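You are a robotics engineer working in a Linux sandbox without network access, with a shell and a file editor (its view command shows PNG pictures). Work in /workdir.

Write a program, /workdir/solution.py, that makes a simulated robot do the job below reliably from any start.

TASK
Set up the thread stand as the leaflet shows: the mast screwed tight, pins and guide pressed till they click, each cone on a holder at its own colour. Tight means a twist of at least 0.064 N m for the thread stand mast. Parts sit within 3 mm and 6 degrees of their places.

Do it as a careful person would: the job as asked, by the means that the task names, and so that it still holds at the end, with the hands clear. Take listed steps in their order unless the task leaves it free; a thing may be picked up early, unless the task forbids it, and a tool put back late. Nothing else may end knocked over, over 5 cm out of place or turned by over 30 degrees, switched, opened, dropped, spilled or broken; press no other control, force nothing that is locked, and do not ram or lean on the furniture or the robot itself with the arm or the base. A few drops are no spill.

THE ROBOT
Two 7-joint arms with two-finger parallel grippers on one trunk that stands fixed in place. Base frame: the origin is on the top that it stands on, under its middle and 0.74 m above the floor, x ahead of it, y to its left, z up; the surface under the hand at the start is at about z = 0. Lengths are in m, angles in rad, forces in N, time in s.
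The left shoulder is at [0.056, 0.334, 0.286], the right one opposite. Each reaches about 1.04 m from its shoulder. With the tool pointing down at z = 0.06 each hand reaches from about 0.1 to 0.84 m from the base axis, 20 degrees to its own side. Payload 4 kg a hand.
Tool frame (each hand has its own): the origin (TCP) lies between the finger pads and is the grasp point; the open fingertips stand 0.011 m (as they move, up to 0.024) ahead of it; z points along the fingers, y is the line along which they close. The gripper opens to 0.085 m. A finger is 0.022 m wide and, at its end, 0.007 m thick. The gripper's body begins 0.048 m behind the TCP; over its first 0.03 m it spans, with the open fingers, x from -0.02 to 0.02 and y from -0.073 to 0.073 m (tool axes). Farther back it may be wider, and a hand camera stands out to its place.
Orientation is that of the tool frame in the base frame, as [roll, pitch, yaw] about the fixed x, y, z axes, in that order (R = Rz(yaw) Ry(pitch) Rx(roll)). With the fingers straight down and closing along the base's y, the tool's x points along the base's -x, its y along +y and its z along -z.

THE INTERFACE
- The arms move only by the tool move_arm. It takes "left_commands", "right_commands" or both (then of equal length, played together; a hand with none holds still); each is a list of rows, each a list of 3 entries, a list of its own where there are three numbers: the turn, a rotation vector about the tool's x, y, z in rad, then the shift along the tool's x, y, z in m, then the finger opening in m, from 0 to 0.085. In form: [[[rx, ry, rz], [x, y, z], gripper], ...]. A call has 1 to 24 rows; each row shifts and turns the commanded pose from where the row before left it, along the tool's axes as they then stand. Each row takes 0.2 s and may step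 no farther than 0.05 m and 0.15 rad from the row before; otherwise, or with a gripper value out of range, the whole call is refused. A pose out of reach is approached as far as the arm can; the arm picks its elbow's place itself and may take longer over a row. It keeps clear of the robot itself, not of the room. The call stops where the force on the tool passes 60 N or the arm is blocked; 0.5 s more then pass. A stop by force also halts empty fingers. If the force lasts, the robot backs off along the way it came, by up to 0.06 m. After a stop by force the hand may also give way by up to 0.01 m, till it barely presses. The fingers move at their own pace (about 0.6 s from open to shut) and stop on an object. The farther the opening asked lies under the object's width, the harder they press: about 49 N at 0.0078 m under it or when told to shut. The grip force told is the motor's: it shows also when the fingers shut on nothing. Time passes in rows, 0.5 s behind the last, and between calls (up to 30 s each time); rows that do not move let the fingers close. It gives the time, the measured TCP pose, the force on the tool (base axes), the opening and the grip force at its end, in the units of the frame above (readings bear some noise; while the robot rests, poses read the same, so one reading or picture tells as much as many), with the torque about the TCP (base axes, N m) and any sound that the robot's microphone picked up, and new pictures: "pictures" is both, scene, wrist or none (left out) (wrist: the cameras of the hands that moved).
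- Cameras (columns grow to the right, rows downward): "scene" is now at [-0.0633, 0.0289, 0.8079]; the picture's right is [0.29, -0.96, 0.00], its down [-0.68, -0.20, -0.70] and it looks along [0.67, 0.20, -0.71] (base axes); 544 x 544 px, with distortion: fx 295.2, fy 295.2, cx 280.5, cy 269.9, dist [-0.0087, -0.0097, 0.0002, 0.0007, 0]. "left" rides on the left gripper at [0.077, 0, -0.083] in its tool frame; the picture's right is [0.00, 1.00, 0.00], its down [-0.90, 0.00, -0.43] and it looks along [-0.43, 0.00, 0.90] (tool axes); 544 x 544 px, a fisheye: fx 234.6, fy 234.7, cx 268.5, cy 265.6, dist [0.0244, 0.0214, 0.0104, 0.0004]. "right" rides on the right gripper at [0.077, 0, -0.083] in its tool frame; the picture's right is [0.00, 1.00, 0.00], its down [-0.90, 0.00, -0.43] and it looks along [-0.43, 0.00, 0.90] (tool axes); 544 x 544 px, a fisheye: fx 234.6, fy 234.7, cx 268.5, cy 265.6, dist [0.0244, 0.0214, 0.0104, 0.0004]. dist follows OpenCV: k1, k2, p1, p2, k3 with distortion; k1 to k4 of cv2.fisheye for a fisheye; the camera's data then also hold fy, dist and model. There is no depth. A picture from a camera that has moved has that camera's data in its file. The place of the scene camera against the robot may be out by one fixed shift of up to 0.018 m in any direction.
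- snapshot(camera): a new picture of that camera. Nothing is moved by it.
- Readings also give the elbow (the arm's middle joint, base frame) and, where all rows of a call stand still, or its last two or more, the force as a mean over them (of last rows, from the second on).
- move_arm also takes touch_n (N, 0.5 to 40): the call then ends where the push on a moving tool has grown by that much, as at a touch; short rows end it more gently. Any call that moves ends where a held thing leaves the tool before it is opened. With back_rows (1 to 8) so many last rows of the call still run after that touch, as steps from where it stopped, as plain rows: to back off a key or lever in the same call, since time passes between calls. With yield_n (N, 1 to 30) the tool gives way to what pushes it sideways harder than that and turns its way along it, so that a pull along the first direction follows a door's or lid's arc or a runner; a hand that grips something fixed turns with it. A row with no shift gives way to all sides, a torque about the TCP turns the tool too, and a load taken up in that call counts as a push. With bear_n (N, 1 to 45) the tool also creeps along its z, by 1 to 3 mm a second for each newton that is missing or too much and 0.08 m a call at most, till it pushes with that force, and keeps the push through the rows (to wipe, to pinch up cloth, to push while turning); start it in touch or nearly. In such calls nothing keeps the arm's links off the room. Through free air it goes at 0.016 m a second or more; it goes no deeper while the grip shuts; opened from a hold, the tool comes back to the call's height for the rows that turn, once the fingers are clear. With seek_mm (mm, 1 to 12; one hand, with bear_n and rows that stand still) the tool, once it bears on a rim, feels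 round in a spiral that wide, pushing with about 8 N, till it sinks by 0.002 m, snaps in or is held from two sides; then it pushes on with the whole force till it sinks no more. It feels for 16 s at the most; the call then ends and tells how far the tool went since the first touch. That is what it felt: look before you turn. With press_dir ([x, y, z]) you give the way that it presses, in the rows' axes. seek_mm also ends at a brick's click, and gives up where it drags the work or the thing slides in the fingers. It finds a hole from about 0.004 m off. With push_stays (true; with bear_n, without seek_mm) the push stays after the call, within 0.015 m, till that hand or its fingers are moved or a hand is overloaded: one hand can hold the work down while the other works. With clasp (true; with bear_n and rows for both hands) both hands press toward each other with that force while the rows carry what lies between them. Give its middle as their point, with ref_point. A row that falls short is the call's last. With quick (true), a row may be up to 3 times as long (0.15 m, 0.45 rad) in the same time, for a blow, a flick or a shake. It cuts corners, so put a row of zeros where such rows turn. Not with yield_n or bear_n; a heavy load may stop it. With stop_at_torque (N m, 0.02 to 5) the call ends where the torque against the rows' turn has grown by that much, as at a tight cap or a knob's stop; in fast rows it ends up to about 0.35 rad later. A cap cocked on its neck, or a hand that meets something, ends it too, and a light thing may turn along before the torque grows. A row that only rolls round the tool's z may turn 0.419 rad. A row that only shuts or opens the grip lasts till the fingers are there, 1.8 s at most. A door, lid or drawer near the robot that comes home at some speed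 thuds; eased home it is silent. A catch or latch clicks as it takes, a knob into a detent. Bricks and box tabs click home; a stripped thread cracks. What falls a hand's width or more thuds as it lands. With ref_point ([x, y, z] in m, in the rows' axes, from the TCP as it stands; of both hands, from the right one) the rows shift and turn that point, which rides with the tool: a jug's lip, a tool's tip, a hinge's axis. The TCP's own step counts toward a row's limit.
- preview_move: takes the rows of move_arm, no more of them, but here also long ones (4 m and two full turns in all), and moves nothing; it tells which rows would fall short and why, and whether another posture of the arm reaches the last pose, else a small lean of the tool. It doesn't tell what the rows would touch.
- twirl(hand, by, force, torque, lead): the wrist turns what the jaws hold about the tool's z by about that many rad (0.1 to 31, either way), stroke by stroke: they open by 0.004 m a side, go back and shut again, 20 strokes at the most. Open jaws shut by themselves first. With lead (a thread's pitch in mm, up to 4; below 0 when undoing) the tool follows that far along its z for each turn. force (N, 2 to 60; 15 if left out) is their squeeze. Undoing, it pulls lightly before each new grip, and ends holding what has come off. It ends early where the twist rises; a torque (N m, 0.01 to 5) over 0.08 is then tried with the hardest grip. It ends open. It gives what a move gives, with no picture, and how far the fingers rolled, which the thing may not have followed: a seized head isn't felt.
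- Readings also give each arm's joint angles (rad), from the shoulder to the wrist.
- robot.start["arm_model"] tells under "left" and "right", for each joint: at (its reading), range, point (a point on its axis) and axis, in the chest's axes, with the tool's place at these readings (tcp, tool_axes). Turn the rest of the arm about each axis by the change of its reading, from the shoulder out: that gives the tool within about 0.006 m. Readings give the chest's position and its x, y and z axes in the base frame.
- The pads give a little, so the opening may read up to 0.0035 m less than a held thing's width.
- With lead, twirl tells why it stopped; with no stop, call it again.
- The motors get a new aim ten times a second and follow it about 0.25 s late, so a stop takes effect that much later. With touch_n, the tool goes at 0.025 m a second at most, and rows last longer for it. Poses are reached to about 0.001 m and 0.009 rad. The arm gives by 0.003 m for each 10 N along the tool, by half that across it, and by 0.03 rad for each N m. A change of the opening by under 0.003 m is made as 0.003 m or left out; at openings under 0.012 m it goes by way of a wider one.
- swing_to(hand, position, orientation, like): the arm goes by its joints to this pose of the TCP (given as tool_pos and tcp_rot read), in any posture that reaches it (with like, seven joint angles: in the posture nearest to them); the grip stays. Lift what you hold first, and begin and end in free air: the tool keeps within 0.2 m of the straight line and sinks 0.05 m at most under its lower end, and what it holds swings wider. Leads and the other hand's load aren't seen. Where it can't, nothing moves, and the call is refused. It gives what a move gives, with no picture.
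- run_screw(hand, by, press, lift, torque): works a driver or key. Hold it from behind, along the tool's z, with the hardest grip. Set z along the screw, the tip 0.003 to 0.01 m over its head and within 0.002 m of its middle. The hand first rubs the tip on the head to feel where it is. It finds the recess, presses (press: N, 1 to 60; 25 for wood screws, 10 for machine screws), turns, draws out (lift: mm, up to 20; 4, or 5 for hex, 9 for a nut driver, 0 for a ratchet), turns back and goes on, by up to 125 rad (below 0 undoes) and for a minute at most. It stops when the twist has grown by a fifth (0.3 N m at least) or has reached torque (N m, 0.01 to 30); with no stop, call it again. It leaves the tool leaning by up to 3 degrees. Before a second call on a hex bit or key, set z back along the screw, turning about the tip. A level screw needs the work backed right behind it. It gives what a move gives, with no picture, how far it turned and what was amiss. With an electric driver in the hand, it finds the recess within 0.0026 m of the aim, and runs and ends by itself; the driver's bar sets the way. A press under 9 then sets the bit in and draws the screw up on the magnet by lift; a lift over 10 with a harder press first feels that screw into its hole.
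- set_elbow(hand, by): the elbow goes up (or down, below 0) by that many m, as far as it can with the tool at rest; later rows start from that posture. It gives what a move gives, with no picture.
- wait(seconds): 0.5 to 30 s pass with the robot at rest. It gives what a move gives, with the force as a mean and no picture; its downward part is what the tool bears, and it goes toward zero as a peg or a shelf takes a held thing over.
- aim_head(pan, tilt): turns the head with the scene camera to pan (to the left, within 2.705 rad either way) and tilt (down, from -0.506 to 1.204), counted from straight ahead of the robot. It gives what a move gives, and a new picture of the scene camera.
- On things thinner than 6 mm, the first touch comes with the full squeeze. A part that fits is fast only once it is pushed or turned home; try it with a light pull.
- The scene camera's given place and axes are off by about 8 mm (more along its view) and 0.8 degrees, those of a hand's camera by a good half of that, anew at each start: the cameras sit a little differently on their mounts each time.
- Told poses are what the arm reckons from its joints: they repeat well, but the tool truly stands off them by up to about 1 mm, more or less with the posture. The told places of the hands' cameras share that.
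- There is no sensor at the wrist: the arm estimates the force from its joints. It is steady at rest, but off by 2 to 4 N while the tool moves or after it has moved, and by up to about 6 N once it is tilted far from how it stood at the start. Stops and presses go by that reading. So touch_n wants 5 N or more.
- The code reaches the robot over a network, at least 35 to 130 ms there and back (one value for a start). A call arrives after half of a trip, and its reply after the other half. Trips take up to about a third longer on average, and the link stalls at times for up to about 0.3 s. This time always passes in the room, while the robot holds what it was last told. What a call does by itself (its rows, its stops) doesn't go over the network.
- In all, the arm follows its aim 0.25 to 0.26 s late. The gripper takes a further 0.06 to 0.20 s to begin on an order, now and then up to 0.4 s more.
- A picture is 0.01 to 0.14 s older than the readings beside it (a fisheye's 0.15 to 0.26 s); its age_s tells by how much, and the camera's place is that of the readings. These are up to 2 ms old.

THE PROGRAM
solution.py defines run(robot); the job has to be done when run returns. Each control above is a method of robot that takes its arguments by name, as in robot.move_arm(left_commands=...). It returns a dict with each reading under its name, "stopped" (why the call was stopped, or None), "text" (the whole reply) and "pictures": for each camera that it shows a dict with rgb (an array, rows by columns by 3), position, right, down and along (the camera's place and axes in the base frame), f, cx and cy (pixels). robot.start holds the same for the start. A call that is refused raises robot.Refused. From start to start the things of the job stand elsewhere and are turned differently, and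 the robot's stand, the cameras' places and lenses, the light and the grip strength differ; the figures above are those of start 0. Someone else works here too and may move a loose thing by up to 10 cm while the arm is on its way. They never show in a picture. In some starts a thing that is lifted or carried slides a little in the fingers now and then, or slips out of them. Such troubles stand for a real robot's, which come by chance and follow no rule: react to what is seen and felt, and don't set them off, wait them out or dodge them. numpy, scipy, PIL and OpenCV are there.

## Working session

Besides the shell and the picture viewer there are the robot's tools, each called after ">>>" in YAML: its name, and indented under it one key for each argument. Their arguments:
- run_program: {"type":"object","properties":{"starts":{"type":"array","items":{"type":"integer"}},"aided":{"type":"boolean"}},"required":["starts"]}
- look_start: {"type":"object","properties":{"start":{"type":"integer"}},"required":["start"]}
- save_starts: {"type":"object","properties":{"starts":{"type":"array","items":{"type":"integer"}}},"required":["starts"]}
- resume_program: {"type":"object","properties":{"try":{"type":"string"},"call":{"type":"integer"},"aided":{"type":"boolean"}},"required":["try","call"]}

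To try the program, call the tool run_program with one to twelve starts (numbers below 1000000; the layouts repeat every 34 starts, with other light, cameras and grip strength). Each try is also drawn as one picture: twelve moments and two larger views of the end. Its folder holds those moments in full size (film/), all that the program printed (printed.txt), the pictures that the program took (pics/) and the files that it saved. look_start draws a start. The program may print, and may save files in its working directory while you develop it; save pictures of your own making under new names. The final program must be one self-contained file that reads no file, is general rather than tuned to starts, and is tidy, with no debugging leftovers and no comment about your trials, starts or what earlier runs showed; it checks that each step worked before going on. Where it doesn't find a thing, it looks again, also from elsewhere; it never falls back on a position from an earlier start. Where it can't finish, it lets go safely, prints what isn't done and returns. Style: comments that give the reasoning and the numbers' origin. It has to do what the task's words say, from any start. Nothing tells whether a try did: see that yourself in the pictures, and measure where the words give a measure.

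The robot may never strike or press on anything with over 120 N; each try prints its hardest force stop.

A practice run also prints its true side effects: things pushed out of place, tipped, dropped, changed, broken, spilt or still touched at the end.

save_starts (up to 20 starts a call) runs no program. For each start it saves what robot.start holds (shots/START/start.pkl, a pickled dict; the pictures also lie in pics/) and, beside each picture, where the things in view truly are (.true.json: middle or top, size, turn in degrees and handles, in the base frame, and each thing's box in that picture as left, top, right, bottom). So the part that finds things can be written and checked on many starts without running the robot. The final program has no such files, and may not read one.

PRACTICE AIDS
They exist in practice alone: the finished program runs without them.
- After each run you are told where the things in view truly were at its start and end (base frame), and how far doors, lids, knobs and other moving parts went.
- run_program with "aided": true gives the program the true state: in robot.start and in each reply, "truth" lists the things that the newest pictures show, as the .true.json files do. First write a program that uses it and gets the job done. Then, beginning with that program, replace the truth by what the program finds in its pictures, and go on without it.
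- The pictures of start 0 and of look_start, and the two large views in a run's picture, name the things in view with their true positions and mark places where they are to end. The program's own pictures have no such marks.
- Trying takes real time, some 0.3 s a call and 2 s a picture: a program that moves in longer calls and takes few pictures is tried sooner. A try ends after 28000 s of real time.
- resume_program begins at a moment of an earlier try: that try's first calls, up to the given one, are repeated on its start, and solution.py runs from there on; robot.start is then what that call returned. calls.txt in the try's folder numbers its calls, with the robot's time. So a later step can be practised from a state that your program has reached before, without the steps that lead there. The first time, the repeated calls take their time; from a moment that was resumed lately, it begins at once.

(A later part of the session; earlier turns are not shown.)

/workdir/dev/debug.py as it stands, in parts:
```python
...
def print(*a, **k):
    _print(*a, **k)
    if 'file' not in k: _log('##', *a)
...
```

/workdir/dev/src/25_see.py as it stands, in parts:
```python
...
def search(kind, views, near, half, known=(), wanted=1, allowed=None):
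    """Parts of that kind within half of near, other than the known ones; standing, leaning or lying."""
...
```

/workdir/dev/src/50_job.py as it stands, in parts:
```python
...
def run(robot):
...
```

>>> run_program:
  starts: [0,1,2,3,4,6,7,8,10,15]
  aided: true

```text
start 0: the program ran to its end; ended at 682 s after 370 calls; force stops 0; side effects: none; picture: runs/020_start0/film.png
truly, at the start (base frame, m): thread stand foot middle [0.469, 0.041, 0.023], turned 156.0 degrees; cone holder middle [0.523, 0.225, 0.027], turned -39.0 degrees; red thread cone middle [0.407, 0.212, 0.048], turned 135.0 degrees; cone holder middle [0.449, 0.281, 0.027], turned 135.0 degrees; yellow thread cone middle [0.3, 0.281, 0.048], turned -49.0 degrees; cone holder middle [0.429, 0.374, 0.024], turned 74.0 degrees; blue thread cone middle [0.32, 0.188, 0.048], turned 135.0 degrees; thread stand mast middle [0.77, -0.032, 0.089], turned 135.0 degrees; spool pin middle [0.653, 0.084, 0.052], turned 135.0 degrees; spool pin middle [0.691, 0.047, 0.052], turned 135.0 degrees; spool pin middle [0.728, 0.009, 0.052], turned 135.0 degrees; thread guide middle [0.687, -0.086, 0.018], turned -109.0 degrees; thread stand leaflet middle [0.275, -0.161, 0.133], turned 138.0 degrees; thread stand project board middle [0.49, 0.062, 0.013], turned 135.0 degrees
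truly, at the end (base frame, m): thread stand foot middle [0.469, 0.041, 0.023], turned 156.0 degrees; cone holder middle [0.524, 0.225, 0.027], turned -39.0 degrees; red thread cone middle [0.407, 0.212, 0.048], turned 135.0 degrees; cone holder middle [0.449, 0.281, 0.027], turned 135.0 degrees; yellow thread cone middle [0.3, 0.281, 0.048], turned -49.0 degrees; cone holder middle [0.43, 0.374, 0.024], turned 74.0 degrees; blue thread cone middle [0.32, 0.188, 0.048], turned 135.0 degrees; thread stand mast middle [0.469, 0.041, 0.105], turned 137.0 degrees; spool pin middle [0.653, 0.084, 0.052], turned 135.0 degrees; spool pin middle [0.632, -0.052, 0.013], turned -4.0 degrees; spool pin middle [0.417, 0.036, 0.063], turned 33.0 degrees; thread guide middle [0.687, -0.086, 0.018], turned -109.0 degrees
truly, parts that move: blue gift box right front ear turns from 90 (shut) to 0 (open) degrees: -0 at the start, -0 to -0 on the way, -0 at the end; blue gift box right side turns from 90 (shut) to 0 (open) degrees: -0 at the start, -0 to -0 on the way, -0 at the end; blue gift box right back ear turns from 90 (shut) to 0 (open) degrees: 0 at the start, 0 to 0 on the way, 0 at the end
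no click was heard from the pin at red
the pin at red is not seated; trying again
a pin was not found; trying again
giving up: too many goes at one step
not done: pin at red, pin at yellow, holder at blue, holder at red, holder at yellow, blue cone, red cone, yellow cone, guide

start 1: the program ran to its end; ended at 1144 s after 813 calls; force stops 0; side effects: none; picture: runs/020_start1/film.png
truly, at the start (base frame, m): thread stand foot middle [0.53, -0.033, 0.023], turned -126.0 degrees; cone holder middle [0.575, 0.127, 0.027], turned -112.0 degrees; red thread cone middle [0.412, 0.133, 0.048], turned 136.0 degrees; cone holder middle [0.452, 0.203, 0.027], turned 136.0 degrees; yellow thread cone middle [0.317, 0.207, 0.048], turned 34.0 degrees; cone holder middle [0.379, 0.277, 0.027], turned 130.0 degrees; blue thread cone middle [0.325, 0.107, 0.048], turned 136.0 degrees; thread stand mast middle [0.779, -0.105, 0.089], turned 136.0 degrees; spool pin middle [0.66, 0.009, 0.052], turned 136.0 degrees; spool pin middle [0.698, -0.028, 0.052], turned 136.0 degrees; spool pin middle [0.737, -0.064, 0.052], turned 136.0 degrees; thread guide middle [0.669, -0.141, 0.018], turned 136.0 degrees; thread stand leaflet middle [0.303, -0.23, 0.133], turned 137.0 degrees; thread stand project board middle [0.498, -0.016, 0.013], turned 136.0 degrees
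truly, at the end (base frame, m): thread stand foot middle [0.53, -0.032, 0.023], turned -126.0 degrees; cone holder middle [0.577, -0.011, 0.049], turned 74.0 degrees; red thread cone middle [0.577, -0.011, 0.074], turned -147.0 degrees; cone holder middle [0.488, -0.002, 0.049], turned 83.0 degrees; yellow thread cone middle [0.489, -0.002, 0.074], turned -56.0 degrees; cone holder middle [0.525, -0.084, 0.049], turned -178.0 degrees; blue thread cone middle [0.525, -0.084, 0.074], turned 166.0 degrees; thread stand mast middle [0.53, -0.032, 0.105], turned 97.0 degrees; spool pin middle [0.578, -0.011, 0.063], turned -86.0 degrees; spool pin middle [0.488, -0.002, 0.063], turned 56.0 degrees; spool pin middle [0.525, -0.084, 0.063], turned -146.0 degrees; thread guide middle [0.53, -0.032, 0.184], turned -62.0 degrees
truly, parts that move: blue gift box right front ear turns from 90 (shut) to 0 (open) degrees: -0 at the start, -0 to -0 on the way, -0 at the end
the holder would not go on; trying again
the thread stand is set up

start 2: the program ran to its end; ended at 1228 s after 885 calls; force stops 0; side effects: none; picture: runs/020_start2/film.png
truly, at the start (base frame, m): thread stand foot middle [0.488, -0.007, 0.023], turned 135.0 degrees; cone holder middle [0.503, 0.157, 0.027], turned 135.0 degrees; red thread cone middle [0.392, 0.086, 0.048], turned -161.0 degrees; cone holder middle [0.448, 0.213, 0.027], turned 135.0 degrees; yellow thread cone middle [0.258, 0.278, 0.02], turned 46.0 degrees; cone holder middle [0.377, 0.305, 0.027], turned 150.0 degrees; blue thread cone middle [0.318, 0.12, 0.048], turned 135.0 degrees; thread stand mast middle [0.767, -0.103, 0.089], turned 135.0 degrees; spool pin middle [0.651, 0.014, 0.052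], turned 135.0 degrees; spool pin middle [0.688, -0.023, 0.052], turned 135.0 degrees; spool pin middle [0.725, -0.061, 0.052], turned 135.0 degrees; thread guide middle [0.619, -0.131, 0.018], turned -121.0 degrees; thread stand leaflet middle [0.279, -0.201, 0.133], turned 133.0 degrees; thread stand project board middle [0.488, -0.007, 0.013], turned 135.0 degrees
truly, at the end (base frame, m): thread stand foot middle [0.488, -0.007, 0.023], turned 135.0 degrees; cone holder middle [0.438, 0.007, 0.049], turned 105.0 degrees; red thread cone middle [0.502, -0.057, 0.074], turned -180.0 degrees; yellow thread cone middle [0.525, 0.03, 0.074], turned 171.0 degrees; cone holder middle [0.502, -0.057, 0.049], turned -72.0 degrees; blue thread cone middle [0.439, 0.007, 0.074], turned -3.0 degrees; thread stand mast middle [0.488, -0.007, 0.105], turned 103.0 degrees; thread guide middle [0.488, -0.007, 0.184], turned 114.0 degrees
truly, parts that move: blue gift box right front ear turns from 90 (shut) to 0 (open) degrees: -0 at the start, -0 to -0 on the way, -0 at the end
the holder would not go on; trying again
the thread stand is set up

start 3: the program ran to its end; ended at 937 s after 628 calls; force stops 0; side effects: none; picture: runs/020_start3/film.png
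truly, at the start (base frame, m): thread stand foot middle [0.494, -0.064, 0.023], turned -133.0 degrees; cone holder middle [0.609, 0.089, 0.027], turned -97.0 degrees; red thread cone middle [0.423, 0.065, 0.048], turned 138.0 degrees; cone holder middle [0.502, 0.222, 0.025], turned 43.0 degrees; yellow thread cone middle [0.372, 0.173, 0.048], turned 137.0 degrees; cone holder middle [0.399, 0.268, 0.027], turned 115.0 degrees; blue thread cone middle [0.347, 0.089, 0.048], turned 137.0 degrees; thread stand mast middle [0.803, -0.121, 0.089], turned 137.0 degrees; spool pin middle [0.682, -0.008, 0.052], turned 137.0 degrees; spool pin middle [0.721, -0.044, 0.052], turned 137.0 degrees; spool pin middle [0.76, -0.08, 0.052], turned 137.0 degrees; thread guide middle [0.693, -0.157, 0.018], turned 137.0 degrees; thread stand leaflet middle [0.29, -0.254, 0.133], turned 143.0 degrees; thread stand project board middle [0.521, -0.034, 0.013], turned 137.0 degrees
truly, at the end (base frame, m): thread stand foot middle [0.494, -0.063, 0.023], turned -133.0 degrees; cone holder middle [0.456, -0.029, 0.049], turned -30.0 degrees; red thread cone middle [0.544, -0.049, 0.074], turned -80.0 degrees; cone holder middle [0.483, -0.114, 0.049], turned 33.0 degrees; yellow thread cone middle [0.456, -0.029, 0.074], turned -25.0 degrees; cone holder middle [0.544, -0.048, 0.049], turned 133.0 degrees; blue thread cone middle [0.484, -0.114, 0.074], turned 82.0 degrees; thread stand mast middle [0.494, -0.063, 0.105], turned 96.0 degrees; spool pin middle [0.456, -0.028, 0.063], turned 93.0 degrees; spool pin middle [0.483, -0.114, 0.063], turned -144.0 degrees; thread guide middle [0.494, -0.063, 0.184], turned -38.0 degrees
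truly, parts that move: blue gift box right front ear turns from 90 (shut) to 0 (open) degrees: -0 at the start, -0 to -0 on the way, -0 at the end
the red cone is not where it was; trying again
the thread stand is set up

start 4: the program ran to its end; ended at 928 s after 634 calls; force stops 0; side effects: none; picture: runs/020_start4/film.png
truly, at the start (base frame, m): thread stand foot middle [0.516, 0.021, 0.023], turned -52.0 degrees; cone holder middle [0.513, 0.264, 0.027], turned 60.0 degrees; red thread cone middle [0.427, 0.197, 0.048], turned -150.0 degrees; cone holder middle [0.441, 0.288, 0.027], turned 137.0 degrees; yellow thread cone middle [0.339, 0.275, 0.048], turned 137.0 degrees; cone holder middle [0.424, 0.375, 0.024], turned 20.0 degrees; blue thread cone middle [0.282, 0.182, 0.048], turned -86.0 degrees; thread stand mast middle [0.77, -0.018, 0.089], turned 137.0 degrees; spool pin middle [0.65, 0.095, 0.052], turned 137.0 degrees; spool pin middle [0.688, 0.058, 0.052], turned 137.0 degrees; spool pin middle [0.727, 0.022, 0.052], turned 137.0 degrees; thread guide middle [0.671, -0.086, 0.018], turned 57.0 degrees; thread stand leaflet middle [0.283, -0.193, 0.133], turned 124.0 degrees; thread stand project board middle [0.488, 0.069, 0.013], turned 137.0 degrees
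truly, at the end (base frame, m): thread stand foot middle [0.516, 0.021, 0.023], turned -52.0 degrees; cone holder middle [0.475, -0.012, 0.049], turned 67.0 degrees; red thread cone middle [0.509, 0.072, 0.074], turned -3.0 degrees; cone holder middle [0.509, 0.072, 0.049], turned -14.0 degrees; yellow thread cone middle [0.475, -0.012, 0.074], turned -38.0 degrees; cone holder middle [0.565, 0.001, 0.049], turned 178.0 degrees; blue thread cone middle [0.565, 0.001, 0.074], turned -44.0 degrees; thread stand mast middle [0.516, 0.021, 0.105], turned 144.0 degrees; spool pin middle [0.475, -0.011, 0.063], turned 120.0 degrees; thread guide middle [0.516, 0.021, 0.184], turned 64.0 degrees
truly, parts that move: blue gift box right front ear turns from 90 (shut) to 0 (open) degrees: -0 at the start, -0 to -0 on the way, -0 at the end
the thread stand is set up

start 6: the program ran to its end; ended at 603 s after 328 calls; force stops 0; side effects: none; picture: runs/020_start6/film.png
truly, at the start (base frame, m): thread stand foot middle [0.453, 0.028, 0.023], turned 135.0 degrees; cone holder middle [0.501, 0.208, 0.027], turned 180.0 degrees; red thread cone middle [0.37, 0.179, 0.048], turned 135.0 degrees; cone holder middle [0.421, 0.267, 0.027], turned -105.0 degrees; yellow thread cone middle [0.31, 0.239, 0.048], turned 135.0 degrees; cone holder middle [0.379, 0.347, 0.025], turned 73.0 degrees; blue thread cone middle [0.264, 0.143, 0.048], turned 45.0 degrees; thread stand mast middle [0.732, -0.067, 0.089], turned 135.0 degrees; spool pin middle [0.615, 0.049, 0.052], turned 135.0 degrees; spool pin middle [0.653, 0.012, 0.052], turned 135.0 degrees; spool pin middle [0.69, -0.025, 0.052], turned 135.0 degrees; thread guide middle [0.592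, -0.071, 0.018], turned 35.0 degrees; thread stand project board middle [0.453, 0.028, 0.013], turned 135.0 degrees; thread stand leaflet middle [0.233, -0.217, 0.133], turned 147.0 degrees
truly, at the end (base frame, m): thread stand foot middle [0.452, 0.027, 0.023], turned 135.0 degrees; cone holder middle [0.501, 0.208, 0.027], turned 180.0 degrees; red thread cone middle [0.37, 0.179, 0.048], turned 135.0 degrees; cone holder middle [0.421, 0.267, 0.027], turned -105.0 degrees; yellow thread cone middle [0.31, 0.239, 0.048], turned 135.0 degrees; cone holder middle [0.38, 0.347, 0.025], turned 73.0 degrees; blue thread cone middle [0.264, 0.143, 0.048], turned 45.0 degrees; thread stand mast middle [0.452, 0.027, 0.105], turned 117.0 degrees; spool pin middle [0.466, -0.023, 0.063], turned -169.0 degrees; spool pin middle [0.554, -0.02, 0.013], turned -65.0 degrees; spool pin middle [0.401, 0.041, 0.063], turned 77.0 degrees; thread guide middle [0.592, -0.072, 0.018], turned 35.0 degrees
truly, parts that move: blue gift box right front ear turns from 90 (shut) to 0 (open) degrees: -0 at the start, -0 to -0 on the way, -0 at the end
the pin slipped out of the fingers; trying again
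the pin is out of reach; trying again
giving up: too many goes at one step
not done: pin at yellow, holder at blue, holder at red, holder at yellow, blue cone, red cone, yellow cone, guide

start 7: the program ran to its end; ended at 993 s after 662 calls; force stops 0; side effects: none; picture: runs/020_start7/film.png
truly, at the start (base frame, m): thread stand foot middle [0.54, -0.046, 0.023], turned 135.0 degrees; cone holder middle [0.608, 0.074, 0.027], turned 124.0 degrees; red thread cone middle [0.458, 0.105, 0.048], turned 135.0 degrees; cone holder middle [0.524, 0.164, 0.027], turned 146.0 degrees; yellow thread cone middle [0.364, 0.17, 0.048], turned 55.0 degrees; cone holder middle [0.422, 0.273, 0.025], turned 133.0 degrees; blue thread cone middle [0.375, 0.057, 0.048], turned -48.0 degrees; thread stand mast middle [0.818, -0.143, 0.089], turned 135.0 degrees; spool pin middle [0.702, -0.025, 0.052], turned 135.0 degrees; spool pin middle [0.74, -0.063, 0.052], turned 135.0 degrees; spool pin middle [0.777, -0.101, 0.052], turned 135.0 degrees; thread guide middle [0.687, -0.187, 0.018], turned -102.0 degrees; thread stand leaflet middle [0.35, -0.272, 0.133], turned 138.0 degrees; thread stand project board middle [0.54, -0.046, 0.013], turned 135.0 degrees
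truly, at the end (base frame, m): thread stand foot middle [0.54, -0.045, 0.023], turned 134.0 degrees; cone holder middle [0.577, -0.009, 0.049], turned -15.0 degrees; red thread cone middle [0.552, -0.095, 0.074], turned 117.0 degrees; cone holder middle [0.552, -0.095, 0.049], turned -115.0 degrees; yellow thread cone middle [0.578, -0.009, 0.074], turned -143.0 degrees; cone holder middle [0.49, -0.031, 0.049], turned 10.0 degrees; blue thread cone middle [0.49, -0.031, 0.074], turned 174.0 degrees; thread stand mast middle [0.54, -0.045, 0.105], turned 167.0 degrees; spool pin middle [0.577, -0.009, 0.063], turned 8.0 degrees; spool pin middle [0.552, -0.096, 0.063], turned -146.0 degrees; spool pin middle [0.49, -0.031, 0.063], turned 81.0 degrees; thread guide middle [0.54, -0.045, 0.184], turned 59.0 degrees; thread stand leaflet middle [0.35, -0.272, 0.133], turned 138.0 degrees
truly, parts that move: blue gift box right front ear turns from 90 (shut) to 0 (open) degrees: -0 at the start, -0 to -0 on the way, -0 at the end
the thread stand is set up

start 8: the program ran to its end; ended at 836 s after 602 calls; force stops 0; side effects: none; picture: runs/020_start8/film.png
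truly, at the start (base frame, m): thread stand foot middle [0.506, -0.061, 0.023], turned 53.0 degrees; cone holder middle [0.552, 0.123, 0.027], turned 133.0 degrees; red thread cone middle [0.437, 0.137, 0.048], turned -55.0 degrees; cone holder middle [0.528, 0.193, 0.027], turned 20.0 degrees; yellow thread cone middle [0.329, 0.176, 0.048], turned -176.0 degrees; cone holder middle [0.445, 0.238, 0.027], turned 133.0 degrees; blue thread cone middle [0.366, 0.093, 0.048], turned 133.0 degrees; thread stand mast middle [0.806, -0.147, 0.089], turned 133.0 degrees; spool pin middle [0.694, -0.026, 0.052], turned 133.0 degrees; spool pin middle [0.73, -0.065, 0.052], turned 133.0 degrees; spool pin middle [0.766, -0.104, 0.052], turned 133.0 degrees; thread guide middle [0.694, -0.176, 0.018], turned 133.0 degrees; thread stand leaflet middle [0.301, -0.276, 0.133], turned 129.0 degrees; thread stand project board middle [0.53, -0.041, 0.013], turned 133.0 degrees
truly, at the end (base frame, m): thread stand foot middle [0.505, -0.061, 0.023], turned 53.0 degrees; cone holder middle [0.51, -0.01, 0.049], turned 115.0 degrees; red thread cone middle [0.437, 0.137, 0.048], turned -55.0 degrees; cone holder middle [0.546, -0.092, 0.049], turned -153.0 degrees; yellow thread cone middle [0.329, 0.176, 0.048], turned -176.0 degrees; cone holder middle [0.445, 0.239, 0.027], turned 133.0 degrees; blue thread cone middle [0.366, 0.093, 0.048], turned 133.0 degrees; thread stand mast middle [0.505, -0.061, 0.105], turned 94.0 degrees; spool pin middle [0.546, -0.092, 0.063], turned -149.0 degrees; spool pin middle [0.457, -0.082, 0.063], turned 55.0 degrees; spool pin middle [0.509, -0.01, 0.063], turned 46.0 degrees; thread guide middle [0.694, -0.176, 0.018], turned 133.0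 degrees; thread stand leaflet middle [0.301, -0.276, 0.133], turned 129.0 degrees
truly, parts that move: blue gift box right front ear turns from 90 (shut) to 0 (open) degrees: -0 at the start, -0 to -0 on the way, -0 at the end
the holder slipped out of the fingers; trying again
the holder would not go on; trying again
giving up: too many goes at one step
not done: holder at blue, holder at red, blue cone, red cone, yellow cone, guide

start 10: the program ran to its end; ended at 656 s after 428 calls; force stops 0; side effects: none; picture: runs/020_start10/film.png
truly, at the start (base frame, m): thread stand foot middle [0.555, -0.09, 0.023], turned 0.0 degrees; cone holder middle [0.764, -0.019, 0.025], turned -62.0 degrees; red thread cone middle [0.638, 0.115, 0.048], turned 90.0 degrees; cone holder middle [0.765, 0.092, 0.025], turned -75.0 degrees; yellow thread cone middle [0.638, 0.2, 0.048], turned 90.0 degrees; cone holder middle [0.705, 0.229, 0.027], turned 162.0 degrees; blue thread cone middle [0.56, 0.16, 0.048], turned 90.0 degrees; thread stand mast middle [0.72, -0.315, 0.089], turned 90.0 degrees; spool pin middle [0.72, -0.15, 0.052], turned 90.0 degrees; spool pin middle [0.72, -0.203, 0.052], turned 90.0 degrees; spool pin middle [0.72, -0.256, 0.052], turned 90.0 degrees; thread guide middle [0.618, -0.26, 0.018], turned 90.0 degrees; thread stand leaflet middle [0.269, -0.075, 0.133], turned 98.0 degrees; thread stand project board middle [0.59, -0.05, 0.013], turned 90.0 degrees; cologne carton middle [0.59, -0.595, 0.012], turned 176.0 degrees
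truly, at the end (base frame, m): thread stand foot middle [0.555, -0.09, 0.023], turned -1.0 degrees; cone holder middle [0.554, -0.142, 0.049], turned -36.0 degrees; red thread cone middle [0.638, 0.115, 0.048], turned 90.0 degrees; cone holder middle [0.766, 0.092, 0.025], turned -75.0 degrees; yellow thread cone middle [0.638, 0.2, 0.048], turned 90.0 degrees; cone holder middle [0.705, 0.229, 0.027], turned 162.0 degrees; blue thread cone middle [0.56, 0.16, 0.048], turned 90.0 degrees; thread stand mast middle [0.555, -0.09, 0.105], turned -47.0 degrees; spool pin middle [0.601, -0.065, 0.064], turned -61.0 degrees; spool pin middle [0.554, -0.142, 0.063], turned 120.0 degrees; spool pin middle [0.51, -0.063, 0.064], turned -12.0 degrees; thread guide middle [0.618, -0.26, 0.018], turned 90.0 degrees; blue gift box right lid wing middle [0.391, -0.693, 0.002], turned to 0.0 degrees (shut 90.0, open 0.0); gift box leaflet middle [0.142, -0.8, 0.133], turned 90.0 degrees; blue gift box right back ear middle [0.48, -0.682, 0.002], turned to 0.0 degrees (shut 90.0, open 0.0); blue gift box lid flap middle [0.313, -0.8, 0.002], turned to -0.0 degrees (shut 90.0, open 0.0)
truly, parts that move: blue gift box right lid wing turns from 90 (shut) to 0 (open) degrees: 0 at the start, 0 to 0 on the way, 0 at the end; blue gift box right back ear turns from 90 (shut) to 0 (open) degrees: 0 at the start, 0 to 0 on the way, 0 at the end; blue gift box lid flap turns from 90 (shut) to 0 (open) degrees: -0 at the start, -0 to -0 on the way, -0 at the end; blue gift box right front ear turns from 90 (shut) to 0 (open) degrees: -0 at the start, -0 to -0 on the way, -0 at the end
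the holder is not where it was; trying again
the holder is not where it was; trying again
giving up: too many goes at one step
not done: holder at blue, holder at red, blue cone, red cone, yellow cone, guide

start 15: the program ran to its end; ended at 146 s after 96 calls; force stops 0; side effects: none; picture: runs/020_start15/film.png
truly, at the start (base frame, m): thread stand foot middle [0.455, 0.236, 0.023], turned 180.0 degrees; cone holder middle [0.369, 0.379, 0.027], turned -177.0 degrees; red thread cone middle [0.291, 0.285, 0.048], turned 180.0 degrees; cone holder middle [0.181, 0.412, 0.025], turned 120.0 degrees; yellow thread cone middle [0.136, 0.246, 0.044], turned -85.0 degrees; cone holder middle [0.158, 0.331, 0.027], turned 102.0 degrees; blue thread cone middle [0.245, 0.208, 0.048], turned 180.0 degrees; thread stand mast middle [0.722, 0.364, 0.089], turned 180.0 degrees; spool pin middle [0.557, 0.365, 0.052], turned 180.0 degrees; spool pin middle [0.61, 0.364, 0.052], turned 180.0 degrees; spool pin middle [0.663, 0.364, 0.052], turned 180.0 degrees; thread guide middle [0.67, 0.228, 0.018], turned -88.0 degrees; thread stand leaflet middle [0.462, -0.083, 0.133], turned -179.0 degrees; thread stand project board middle [0.455, 0.236, 0.013], turned 180.0 degrees
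truly, at the end (base frame, m): thread stand foot middle [0.455, 0.236, 0.023], turned 180.0 degrees; cone holder middle [0.369, 0.379, 0.027], turned -177.0 degrees; red thread cone middle [0.291, 0.285, 0.048], turned 180.0 degrees; cone holder middle [0.181, 0.412, 0.025], turned 120.0 degrees; yellow thread cone middle [0.136, 0.246, 0.044], turned -85.0 degrees; cone holder middle [0.158, 0.331, 0.027], turned 102.0 degrees; blue thread cone middle [0.245, 0.208, 0.048], turned 180.0 degrees; thread stand mast middle [0.722, 0.364, 0.089], turned 180.0 degrees; spool pin middle [0.557, 0.365, 0.052], turned 180.0 degrees; spool pin middle [0.61, 0.364, 0.052], turned 180.0 degrees; spool pin middle [0.663, 0.364, 0.052], turned 180.0 degrees; thread guide middle [0.67, 0.228, 0.018], turned -88.0 degrees
giving up: the right camera could not be calibrated on the foot
not done: mast, pin at blue, pin at red, pin at yellow, holder at blue, holder at red, holder at yellow, blue cone, red cone, yellow cone, guide, tightening the mast
```

```bash
cd /workdir/runs; cat > /workdir/dev/lg.sh <<'E'
#!/bin/sh
# lg.sh RUN from to : compact log
awk -v a=$2 -v b=$3 '$1>=a && $1<=b' /workdir/runs/$1/log.txt | grep -v "foot True\|search pin$" | sed 's/  */ /g' | cut -c1-${4:-150}
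E
chmod +x /workdir/dev/lg.sh; for s in 0 1 2 3 4 6 7 8 10; do echo "== $s $(tail -1 020_start$s/log.txt)"; python3 - <<E
import re,ast
last=''
for l in open('020_start$s/log.txt'):
    if 'TAKE' in l: last=l.split()[2]
    m=re.search(r'TRUE load off (\[.*\]) tilt (\d+)/(\d+)',l)
    if m and (max(map(abs,ast.literal_eval(m[1])))>3.2 or abs(int(m[2])-int(m[3]))>2): print(last,' '.join(l.split()))
    if ' call ' in l and 'TAKE' not in l and 'twirl' not in l and 'None snap' not in l: print(' '.join(l.split())[:170])
    if '##' in l and 'not done' not in l: print(' '.join(l.split()))
E
done
```

```text
== 0  681.5 END real 1491
pin 421.5 TRUE load off [-1.2, -0.1, 18.3] tilt 1/0
pin 428.2 TRUE load off [-1.4, -0.4, 17.4] tilt 0/0
444.6 call 259 move_arm None pop
462.5 ## no click was heard from the pin at red
464.8 ## the pin at red is not seated; trying again
659.1 ## a pin was not found; trying again
671.2 ## giving up: too many goes at one step
== 1 1143.8 END real 2720
holder 615.5 TRUE load off [1.1, 0.3, -2.4] tilt 3/0
756.7 ## the holder would not go on; trying again
holder 773.8 TRUE load off [0.6, 0.5, -2.0] tilt 3/0
1143.8 ## the thread stand is set up
== 2 1227.9 END real 2708
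holder 626.0 TRUE load off [-0.0, -0.6, 0.2] tilt 5/0
755.0 ## the holder would not go on; trying again
holder 762.9 TRUE load off [-0.3, -0.3, 0.5] tilt 4/0
1227.9 ## the thread stand is set up
== 3  937.3 END real 2049
800.3 ## the red cone is not where it was; trying again
937.3 ## the thread stand is set up
== 4  928.3 END real 2081
928.3 ## the thread stand is set up
== 6  602.9 END real 1370
pin 356.3 TRUE load off [0.4, -0.1, 4.1] tilt 1/0
pin 361.5 TRUE load off [0.0, -0.4, 4.3] tilt 0/0
386.4 call 213 move_arm stopped in row 10 (right hand): the force on the tool changed by as much as was asked; the commanded pose now lies on the row's line, as far along
459.7 call 280 move_arm stopped in row 4 (right hand): the held thing left the tool; the commanded pose is now the measured one thud
459.7 ## the pin slipped out of the fingers; trying again
567.1 ## the pin is out of reach; trying again
591.1 ## giving up: too many goes at one step
== 7  992.9 END real 2236
guide 957.1 TRUE load off [-0.7, 0.4, 0.9] tilt 3/0
992.9 ## the thread stand is set up
== 8  835.8 END real 2311
607.6 call 387 move_arm stopped in row 1 (right hand): the held thing left the tool; the commanded pose is now the measured one thud
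607.6 ## the holder slipped out of the fingers; trying again
holder 671.9 TRUE load off [-4.0, 1.2, 4.7] tilt 8/0
holder 677.0 TRUE load off [-4.2, 1.9, 4.3] tilt 9/0
819.2 ## the holder would not go on; trying again
824.5 ## giving up: too many goes at one step
== 10  655.6 END real 1369
603.9 ## the holder is not where it was; trying again
641.7 ## the holder is not where it was; trying again
643.9 ## giving up: too many goes at one step
```

```bash
cd /workdir/dev; ./lg.sh 020_start0 380 465; echo; ./lg.sh 020_start6 335 461 | cut -c1-120; echo; ./lg.sh 020_start8 585 700; echo;  ./lg.sh 020_start3 780 801; ./lg.sh 020_start10 560 645;  ./lg.sh 020_start15 0 645 | head -8
```

```text
 397.8 foot False [0.0, 0.0] 0.00/0
 397.8 locate ([-0.4, 0.6, -0.0], 0.0) fit 0.90/48
 405.9 locate ([-0.3, -0.2, -0.0], 0.0) fit 0.94/117
 408.8 took left width 0.0075 slant 8 held [-9.2, 0.0, 79.6] [ 0.133 -0. -0.991]
 421.5 TRUE load off [-1.2, -0.1, 18.3] tilt 1/0
 421.5 load pic 28 moved [0.0, 0.0, 0.0] 0.0 deg share 0.00 -> 0.00/6
 424.0 call 238 move_arm None snap 
 428.2 TRUE load off [-1.4, -0.4, 17.4] tilt 0/0
 428.2 load pic 29 moved [0.0, 0.0, 0.0] 0.0 deg share 0.00 -> 0.00/6
 433.1 lower True at [499.0, -1.7, 19.6] push -30.8 click False
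 439.3 press -0.8 at [499.3, -5.4, 14.4] click False
 444.6 call 259 move_arm None pop 
 450.4 lower True at [498.9, -7.4, 132.9] push 2.1 click False
 460.6 press 30.1 at [499.0, -7.0, 119.8] click False
 462.5 ## no click was heard from the pin at red
 464.8 TRUE new place spool pin [0.632, -0.052, 0.013] tilt 90 yaw -4.0
 464.8 seated pin at red False 0.00/14 pic 30
 464.8 ## the pin at red is not seated; trying again

 338.7 foot False [0.0, 0.0] 1.00/26
 338.7 locate ([0.2, -0.0, 0.0], 0.0) fit 0.92/48
 342.9 locate ([-0.2, -0.1, 0.0], 0.0) fit 0.97/109
 345.5 took right width 0.008 slant 8 held [-9.6, 0.0, 79.7] [ 0.141 -0. -0.99 ]
 356.3 TRUE load off [0.4, -0.1, 4.1] tilt 1/0
 356.3 load pic 23 moved [0.0, 0.0, 0.0] 0.0 deg share 0.00 -> 0.00/5
 361.5 TRUE load off [0.0, -0.4, 4.3] tilt 0/0
 361.5 load pic 24 moved [0.0, 0.0, 0.0] 0.0 deg share 0.00 -> 0.00/5
 371.4 lower True at [402.1, 40.9, 27.7] push -1.3 click False
 378.4 lower True at [402.8, 39.3, 28.2] push -2.6 click False
 386.4 call 213 move_arm stopped in row 10 (right hand): the force on the tool changed by as much as was asked; the comm
 386.4 lower True at [400.0, 41.8, 24.9] push -2.9 click True
 386.4 press -2.9 at [400.0, 41.8, 24.9] click True
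 390.8 TRUE new place spool pin [0.401, 0.041, 0.063] tilt 2 yaw 76.0
 390.8 seated pin at blue True 1.00/14 pic 25
 390.8 TAKE pin [615.5, 49.8, 51.5] tilt 0.0 call 217 pic 26 real 931
 399.5 locate ([-0.6, -1.0, -0.0], 0.0) fit 0.91/47
 404.5 locate ([-0.2, -0.1, 0.0], 0.0) fit 0.97/110
 407.2 took right width 0.008 slant 8 held [-8.9, 0.0, 79.4] [ 0.133 -0. -0.991]
 417.4 TRUE load off [0.9, -0.0, 0.2] tilt 0/0
 417.4 load pic 28 moved [0.0, 0.0, 0.0] 0.0 deg share 0.20 -> 0.20/5
 422.5 TRUE load off [1.1, 0.5, -0.5] tilt 0/0
 422.5 load pic 29 moved [0.0, 0.0, 0.0] 0.0 deg share 0.00 -> 0.00/5
 432.9 lower True at [465.3, -23.1, 25.3] push 0.4 click False
 435.2 call 258 move_arm None snap 
 436.8 press 9.1 at [465.6, -23.0, 20.0] click True
 440.3 TRUE new place spool pin [0.466, -0.023, 0.063] tilt 1 yaw -169.0
 440.3 seated pin at red True 0.79/14 pic 30
 440.3 TAKE pin [651.9, 11.1, 51.5] tilt 0.0 call 264 pic 31 real 1085
 449.3 foot False [0.0, 0.0] 0.90/58
 449.3 locate ([0.1, 0.0, -0.0], 0.0) fit 0.89/47
 453.3 locate ([0.2, 0.3, 0.0], 0.0) fit 0.93/110
 455.9 took right width 0.008 slant 8 held [-8.8, 0.0, 79.9] [ 0.135 0. -0.991]
 459.7 call 280 move_arm stopped in row 4 (right hand): the held thing left the tool; the commanded pose is now the meas
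 459.7 ## the pin slipped out of the fingers; trying again

 591.5 locate ([-1.3, 2.7, -0.0], 0.0) fit 1.00/112
 601.8 locate ([0.0, 0.2, 0.0], 0.0) fit 0.82/253
 604.7 took right width 0.0223 slant 8 held [3.0, -0.0, 31.9] [-0.141 0. -0.99 ]
 607.6 call 387 move_arm stopped in row 1 (right hand): the held thing left the tool; the commanded pose is now the measured one thud 
 607.6 ## the holder slipped out of the fingers; trying again
 630.2 TRUE new place cone holder [0.553, 0.067, 0.027] tilt 0 yaw 130.0
 636.3 search holder | holder [554.8, 66.3, 27.2] tilt 0.0 1.00/152
 636.3 TAKE holder [554.8, 66.3, 27.2] tilt 0.0 call 406 pic 45 real 1529
 643.3 locate ([0.0, 0.3, -0.0], 0.0) fit 1.00/107
 652.1 locate ([0.2, -0.0, 0.0], 0.0) fit 0.90/243
 654.8 took left width 0.0229 slant 8 held [-2.6, 0.0, 31.0] [ 0.138 0. -0.99 ]
 663.6 TRUE load off [-0.4, 0.9, -0.6] tilt 0/0
 663.6 load pic 47 moved [1.4, -0.8, -4.8] 8.8 deg share 0.23 -> 0.60/89
 671.9 TRUE load off [-4.0, 1.2, 4.7] tilt 8/0
 671.9 load pic 48 moved [0.2, -0.3, 0.1] 0.1 deg share 0.50 -> 0.60/92
 677.0 TRUE load off [-4.2, 1.9, 4.3] tilt 9/0
 677.0 load pic 49 moved [-0.1, 0.5, -0.1] 0.1 deg share 0.46 -> 0.62/87
 687.7 lower True at [514.1, -10.1, 98.1] push -3.4 click False
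 694.9 lower True at [512.6, -11.7, 100.1] push -1.2 click False

 780.2 TRUE load off [0.7, -0.2, -0.2] tilt 0/0
 780.2 load pic 59 moved [-0.3, -0.1, -0.4] 0.1 deg share 0.76 -> 0.82/157
 788.5 lower True at [482.8, -114.3, 35.6] push 0.6 click False
 792.9 TRUE new place blue thread cone [0.484, -0.114, 0.074] tilt 0 yaw 82.0
 792.9 seated blue cone True 0.84/126 pic 60
 792.9 TAKE red cone [423.9, 65.0, 48.0] tilt 0.0 call 518 pic 61 real 1770
 800.3 TRUE new place red thread cone [0.468, 0.104, 0.048] tilt 0 yaw 143.0
 800.3 locate None fit 0.00/167
 800.3 search red cone | red cone [468.1, 103.7, 48.0] tilt 0.0 0.90/184
 800.3 ## the red cone is not where it was; trying again
 565.1 TRUE load off [-0.7, -0.1, 1.4] tilt 1/0
 565.1 load pic 39 moved [0.2, 0.1, 0.2] 0.1 deg share 0.24 -> 0.23/95
 580.6 lower True at [552.7, -142.8, 31.3] push 0.6 click False
 584.9 TRUE new place cone holder [0.554, -0.142, 0.049] tilt 0 yaw -36.0
 584.9 seated holder at yellow True 0.85/108 pic 40
 584.9 TAKE holder [767.4, 91.3, 26.0] tilt 18.4 call 380 pic 41 real 1284
 594.0 foot False [0.0, 0.0] 0.00/0
 594.0 locate ([-1.2, 0.2, -2.5], 18.1) fit 0.84/103
 603.9 locate None fit 0.46/256
 603.9 search holder
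 603.9 ## the holder is not where it was; trying again
 619.1 search holder | holder [764.8, 91.0, 26.4] tilt 17.7 1.00/163
 619.1 TAKE holder [764.8, 91.0, 26.4] tilt 17.7 call 407 pic 45 real 1327
 632.5 foot False [0.0, 0.0] 0.00/0
 632.5 locate ([1.2, 0.5, -2.6], 18.2) fit 0.88/104
 641.7 locate None fit 0.43/257
 641.7 search holder
 641.7 ## the holder is not where it was; trying again
 643.9 ## giving up: too many goes at one step
 55.1 calibrated [3.6, 0.9, -1.7, -7.8, -5.0, -6.5] share 0.94 [455.2, 235.8, 21.0]
 78.8 NO TRAVEL right [447.8, 233.9, 150.0]
 78.8 NO TRAVEL right [447.8, 233.9, 150.0]
 101.2 NO TRAVEL right [447.8, 233.9, 150.0]
 101.2 NO TRAVEL right [447.8, 233.9, 150.0]
 125.1 NO TRAVEL right [447.8, 233.9, 150.0]
 125.1 NO TRAVEL right [447.8, 233.9, 150.0]
 133.2 ## giving up: the right camera could not be calibrated on the foot
```

```bash
cd /workdir/dev; python pv.py 020_start8 4 300 47:held 47:held:raw 46:hold 46:hold:raw; cp a.png b.png; python pv.py 020_start10 4 300 39:held 39:held:raw 42:hold 42:hold:raw; python - <<'E'
import cv2,numpy as np,subprocess
a=[cv2.imread('b.png'),cv2.imread('a.png')]
import re
for s in (1,2):
    L=[l for l in open(f'/workdir/runs/020_start{s}/log.txt')]
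    k=[i for i,l in enumerate(L) if 'would not go' in l][0]
    t=[i for i,l in enumerate(L[:k]) if 'TAKE' in l][-1]
    pics=[int(l.split()[3]) for l in L[t:k] if 'load pic' in l]; print(*[' '.join(l.split())[:100] for l in L[t:k] if 'load pic' in l or 'took' in l],sep='\n')
    subprocess.run(f'python pv.py 020_start{s} 4 300 {pics[0]}:held {pics[0]}:held:raw {pics[1]}:held {pics[1]}:held:raw',shell=True); a.append(cv2.imread('a.png'))
cv2.imwrite('a.png',np.vstack(a))
E
```

```text
598.4 took right width 0.0223 slant 8 held [-2.7, 0.0, 31.6] [ 0.141 0. -0.99 ]
610.1 load pic 43 moved [-1.0, -0.1, -0.8] 0.5 deg share 0.11 -> 0.71/59
615.5 load pic 44 moved [-0.3, -0.2, -0.3] 0.2 deg share 0.57 -> 0.74/58
604.1 took right width 0.0229 slant 8 held [-2.8, 0.0, 32.1] [ 0.138 0. -0.99 ]
619.4 load pic 43 moved [-1.2, 0.0, -3.3] 4.5 deg share 0.05 -> 0.85/68
626.0 load pic 44 moved [-0.1, 0.0, -0.2] 0.0 deg share 0.82 -> 0.84/68
```

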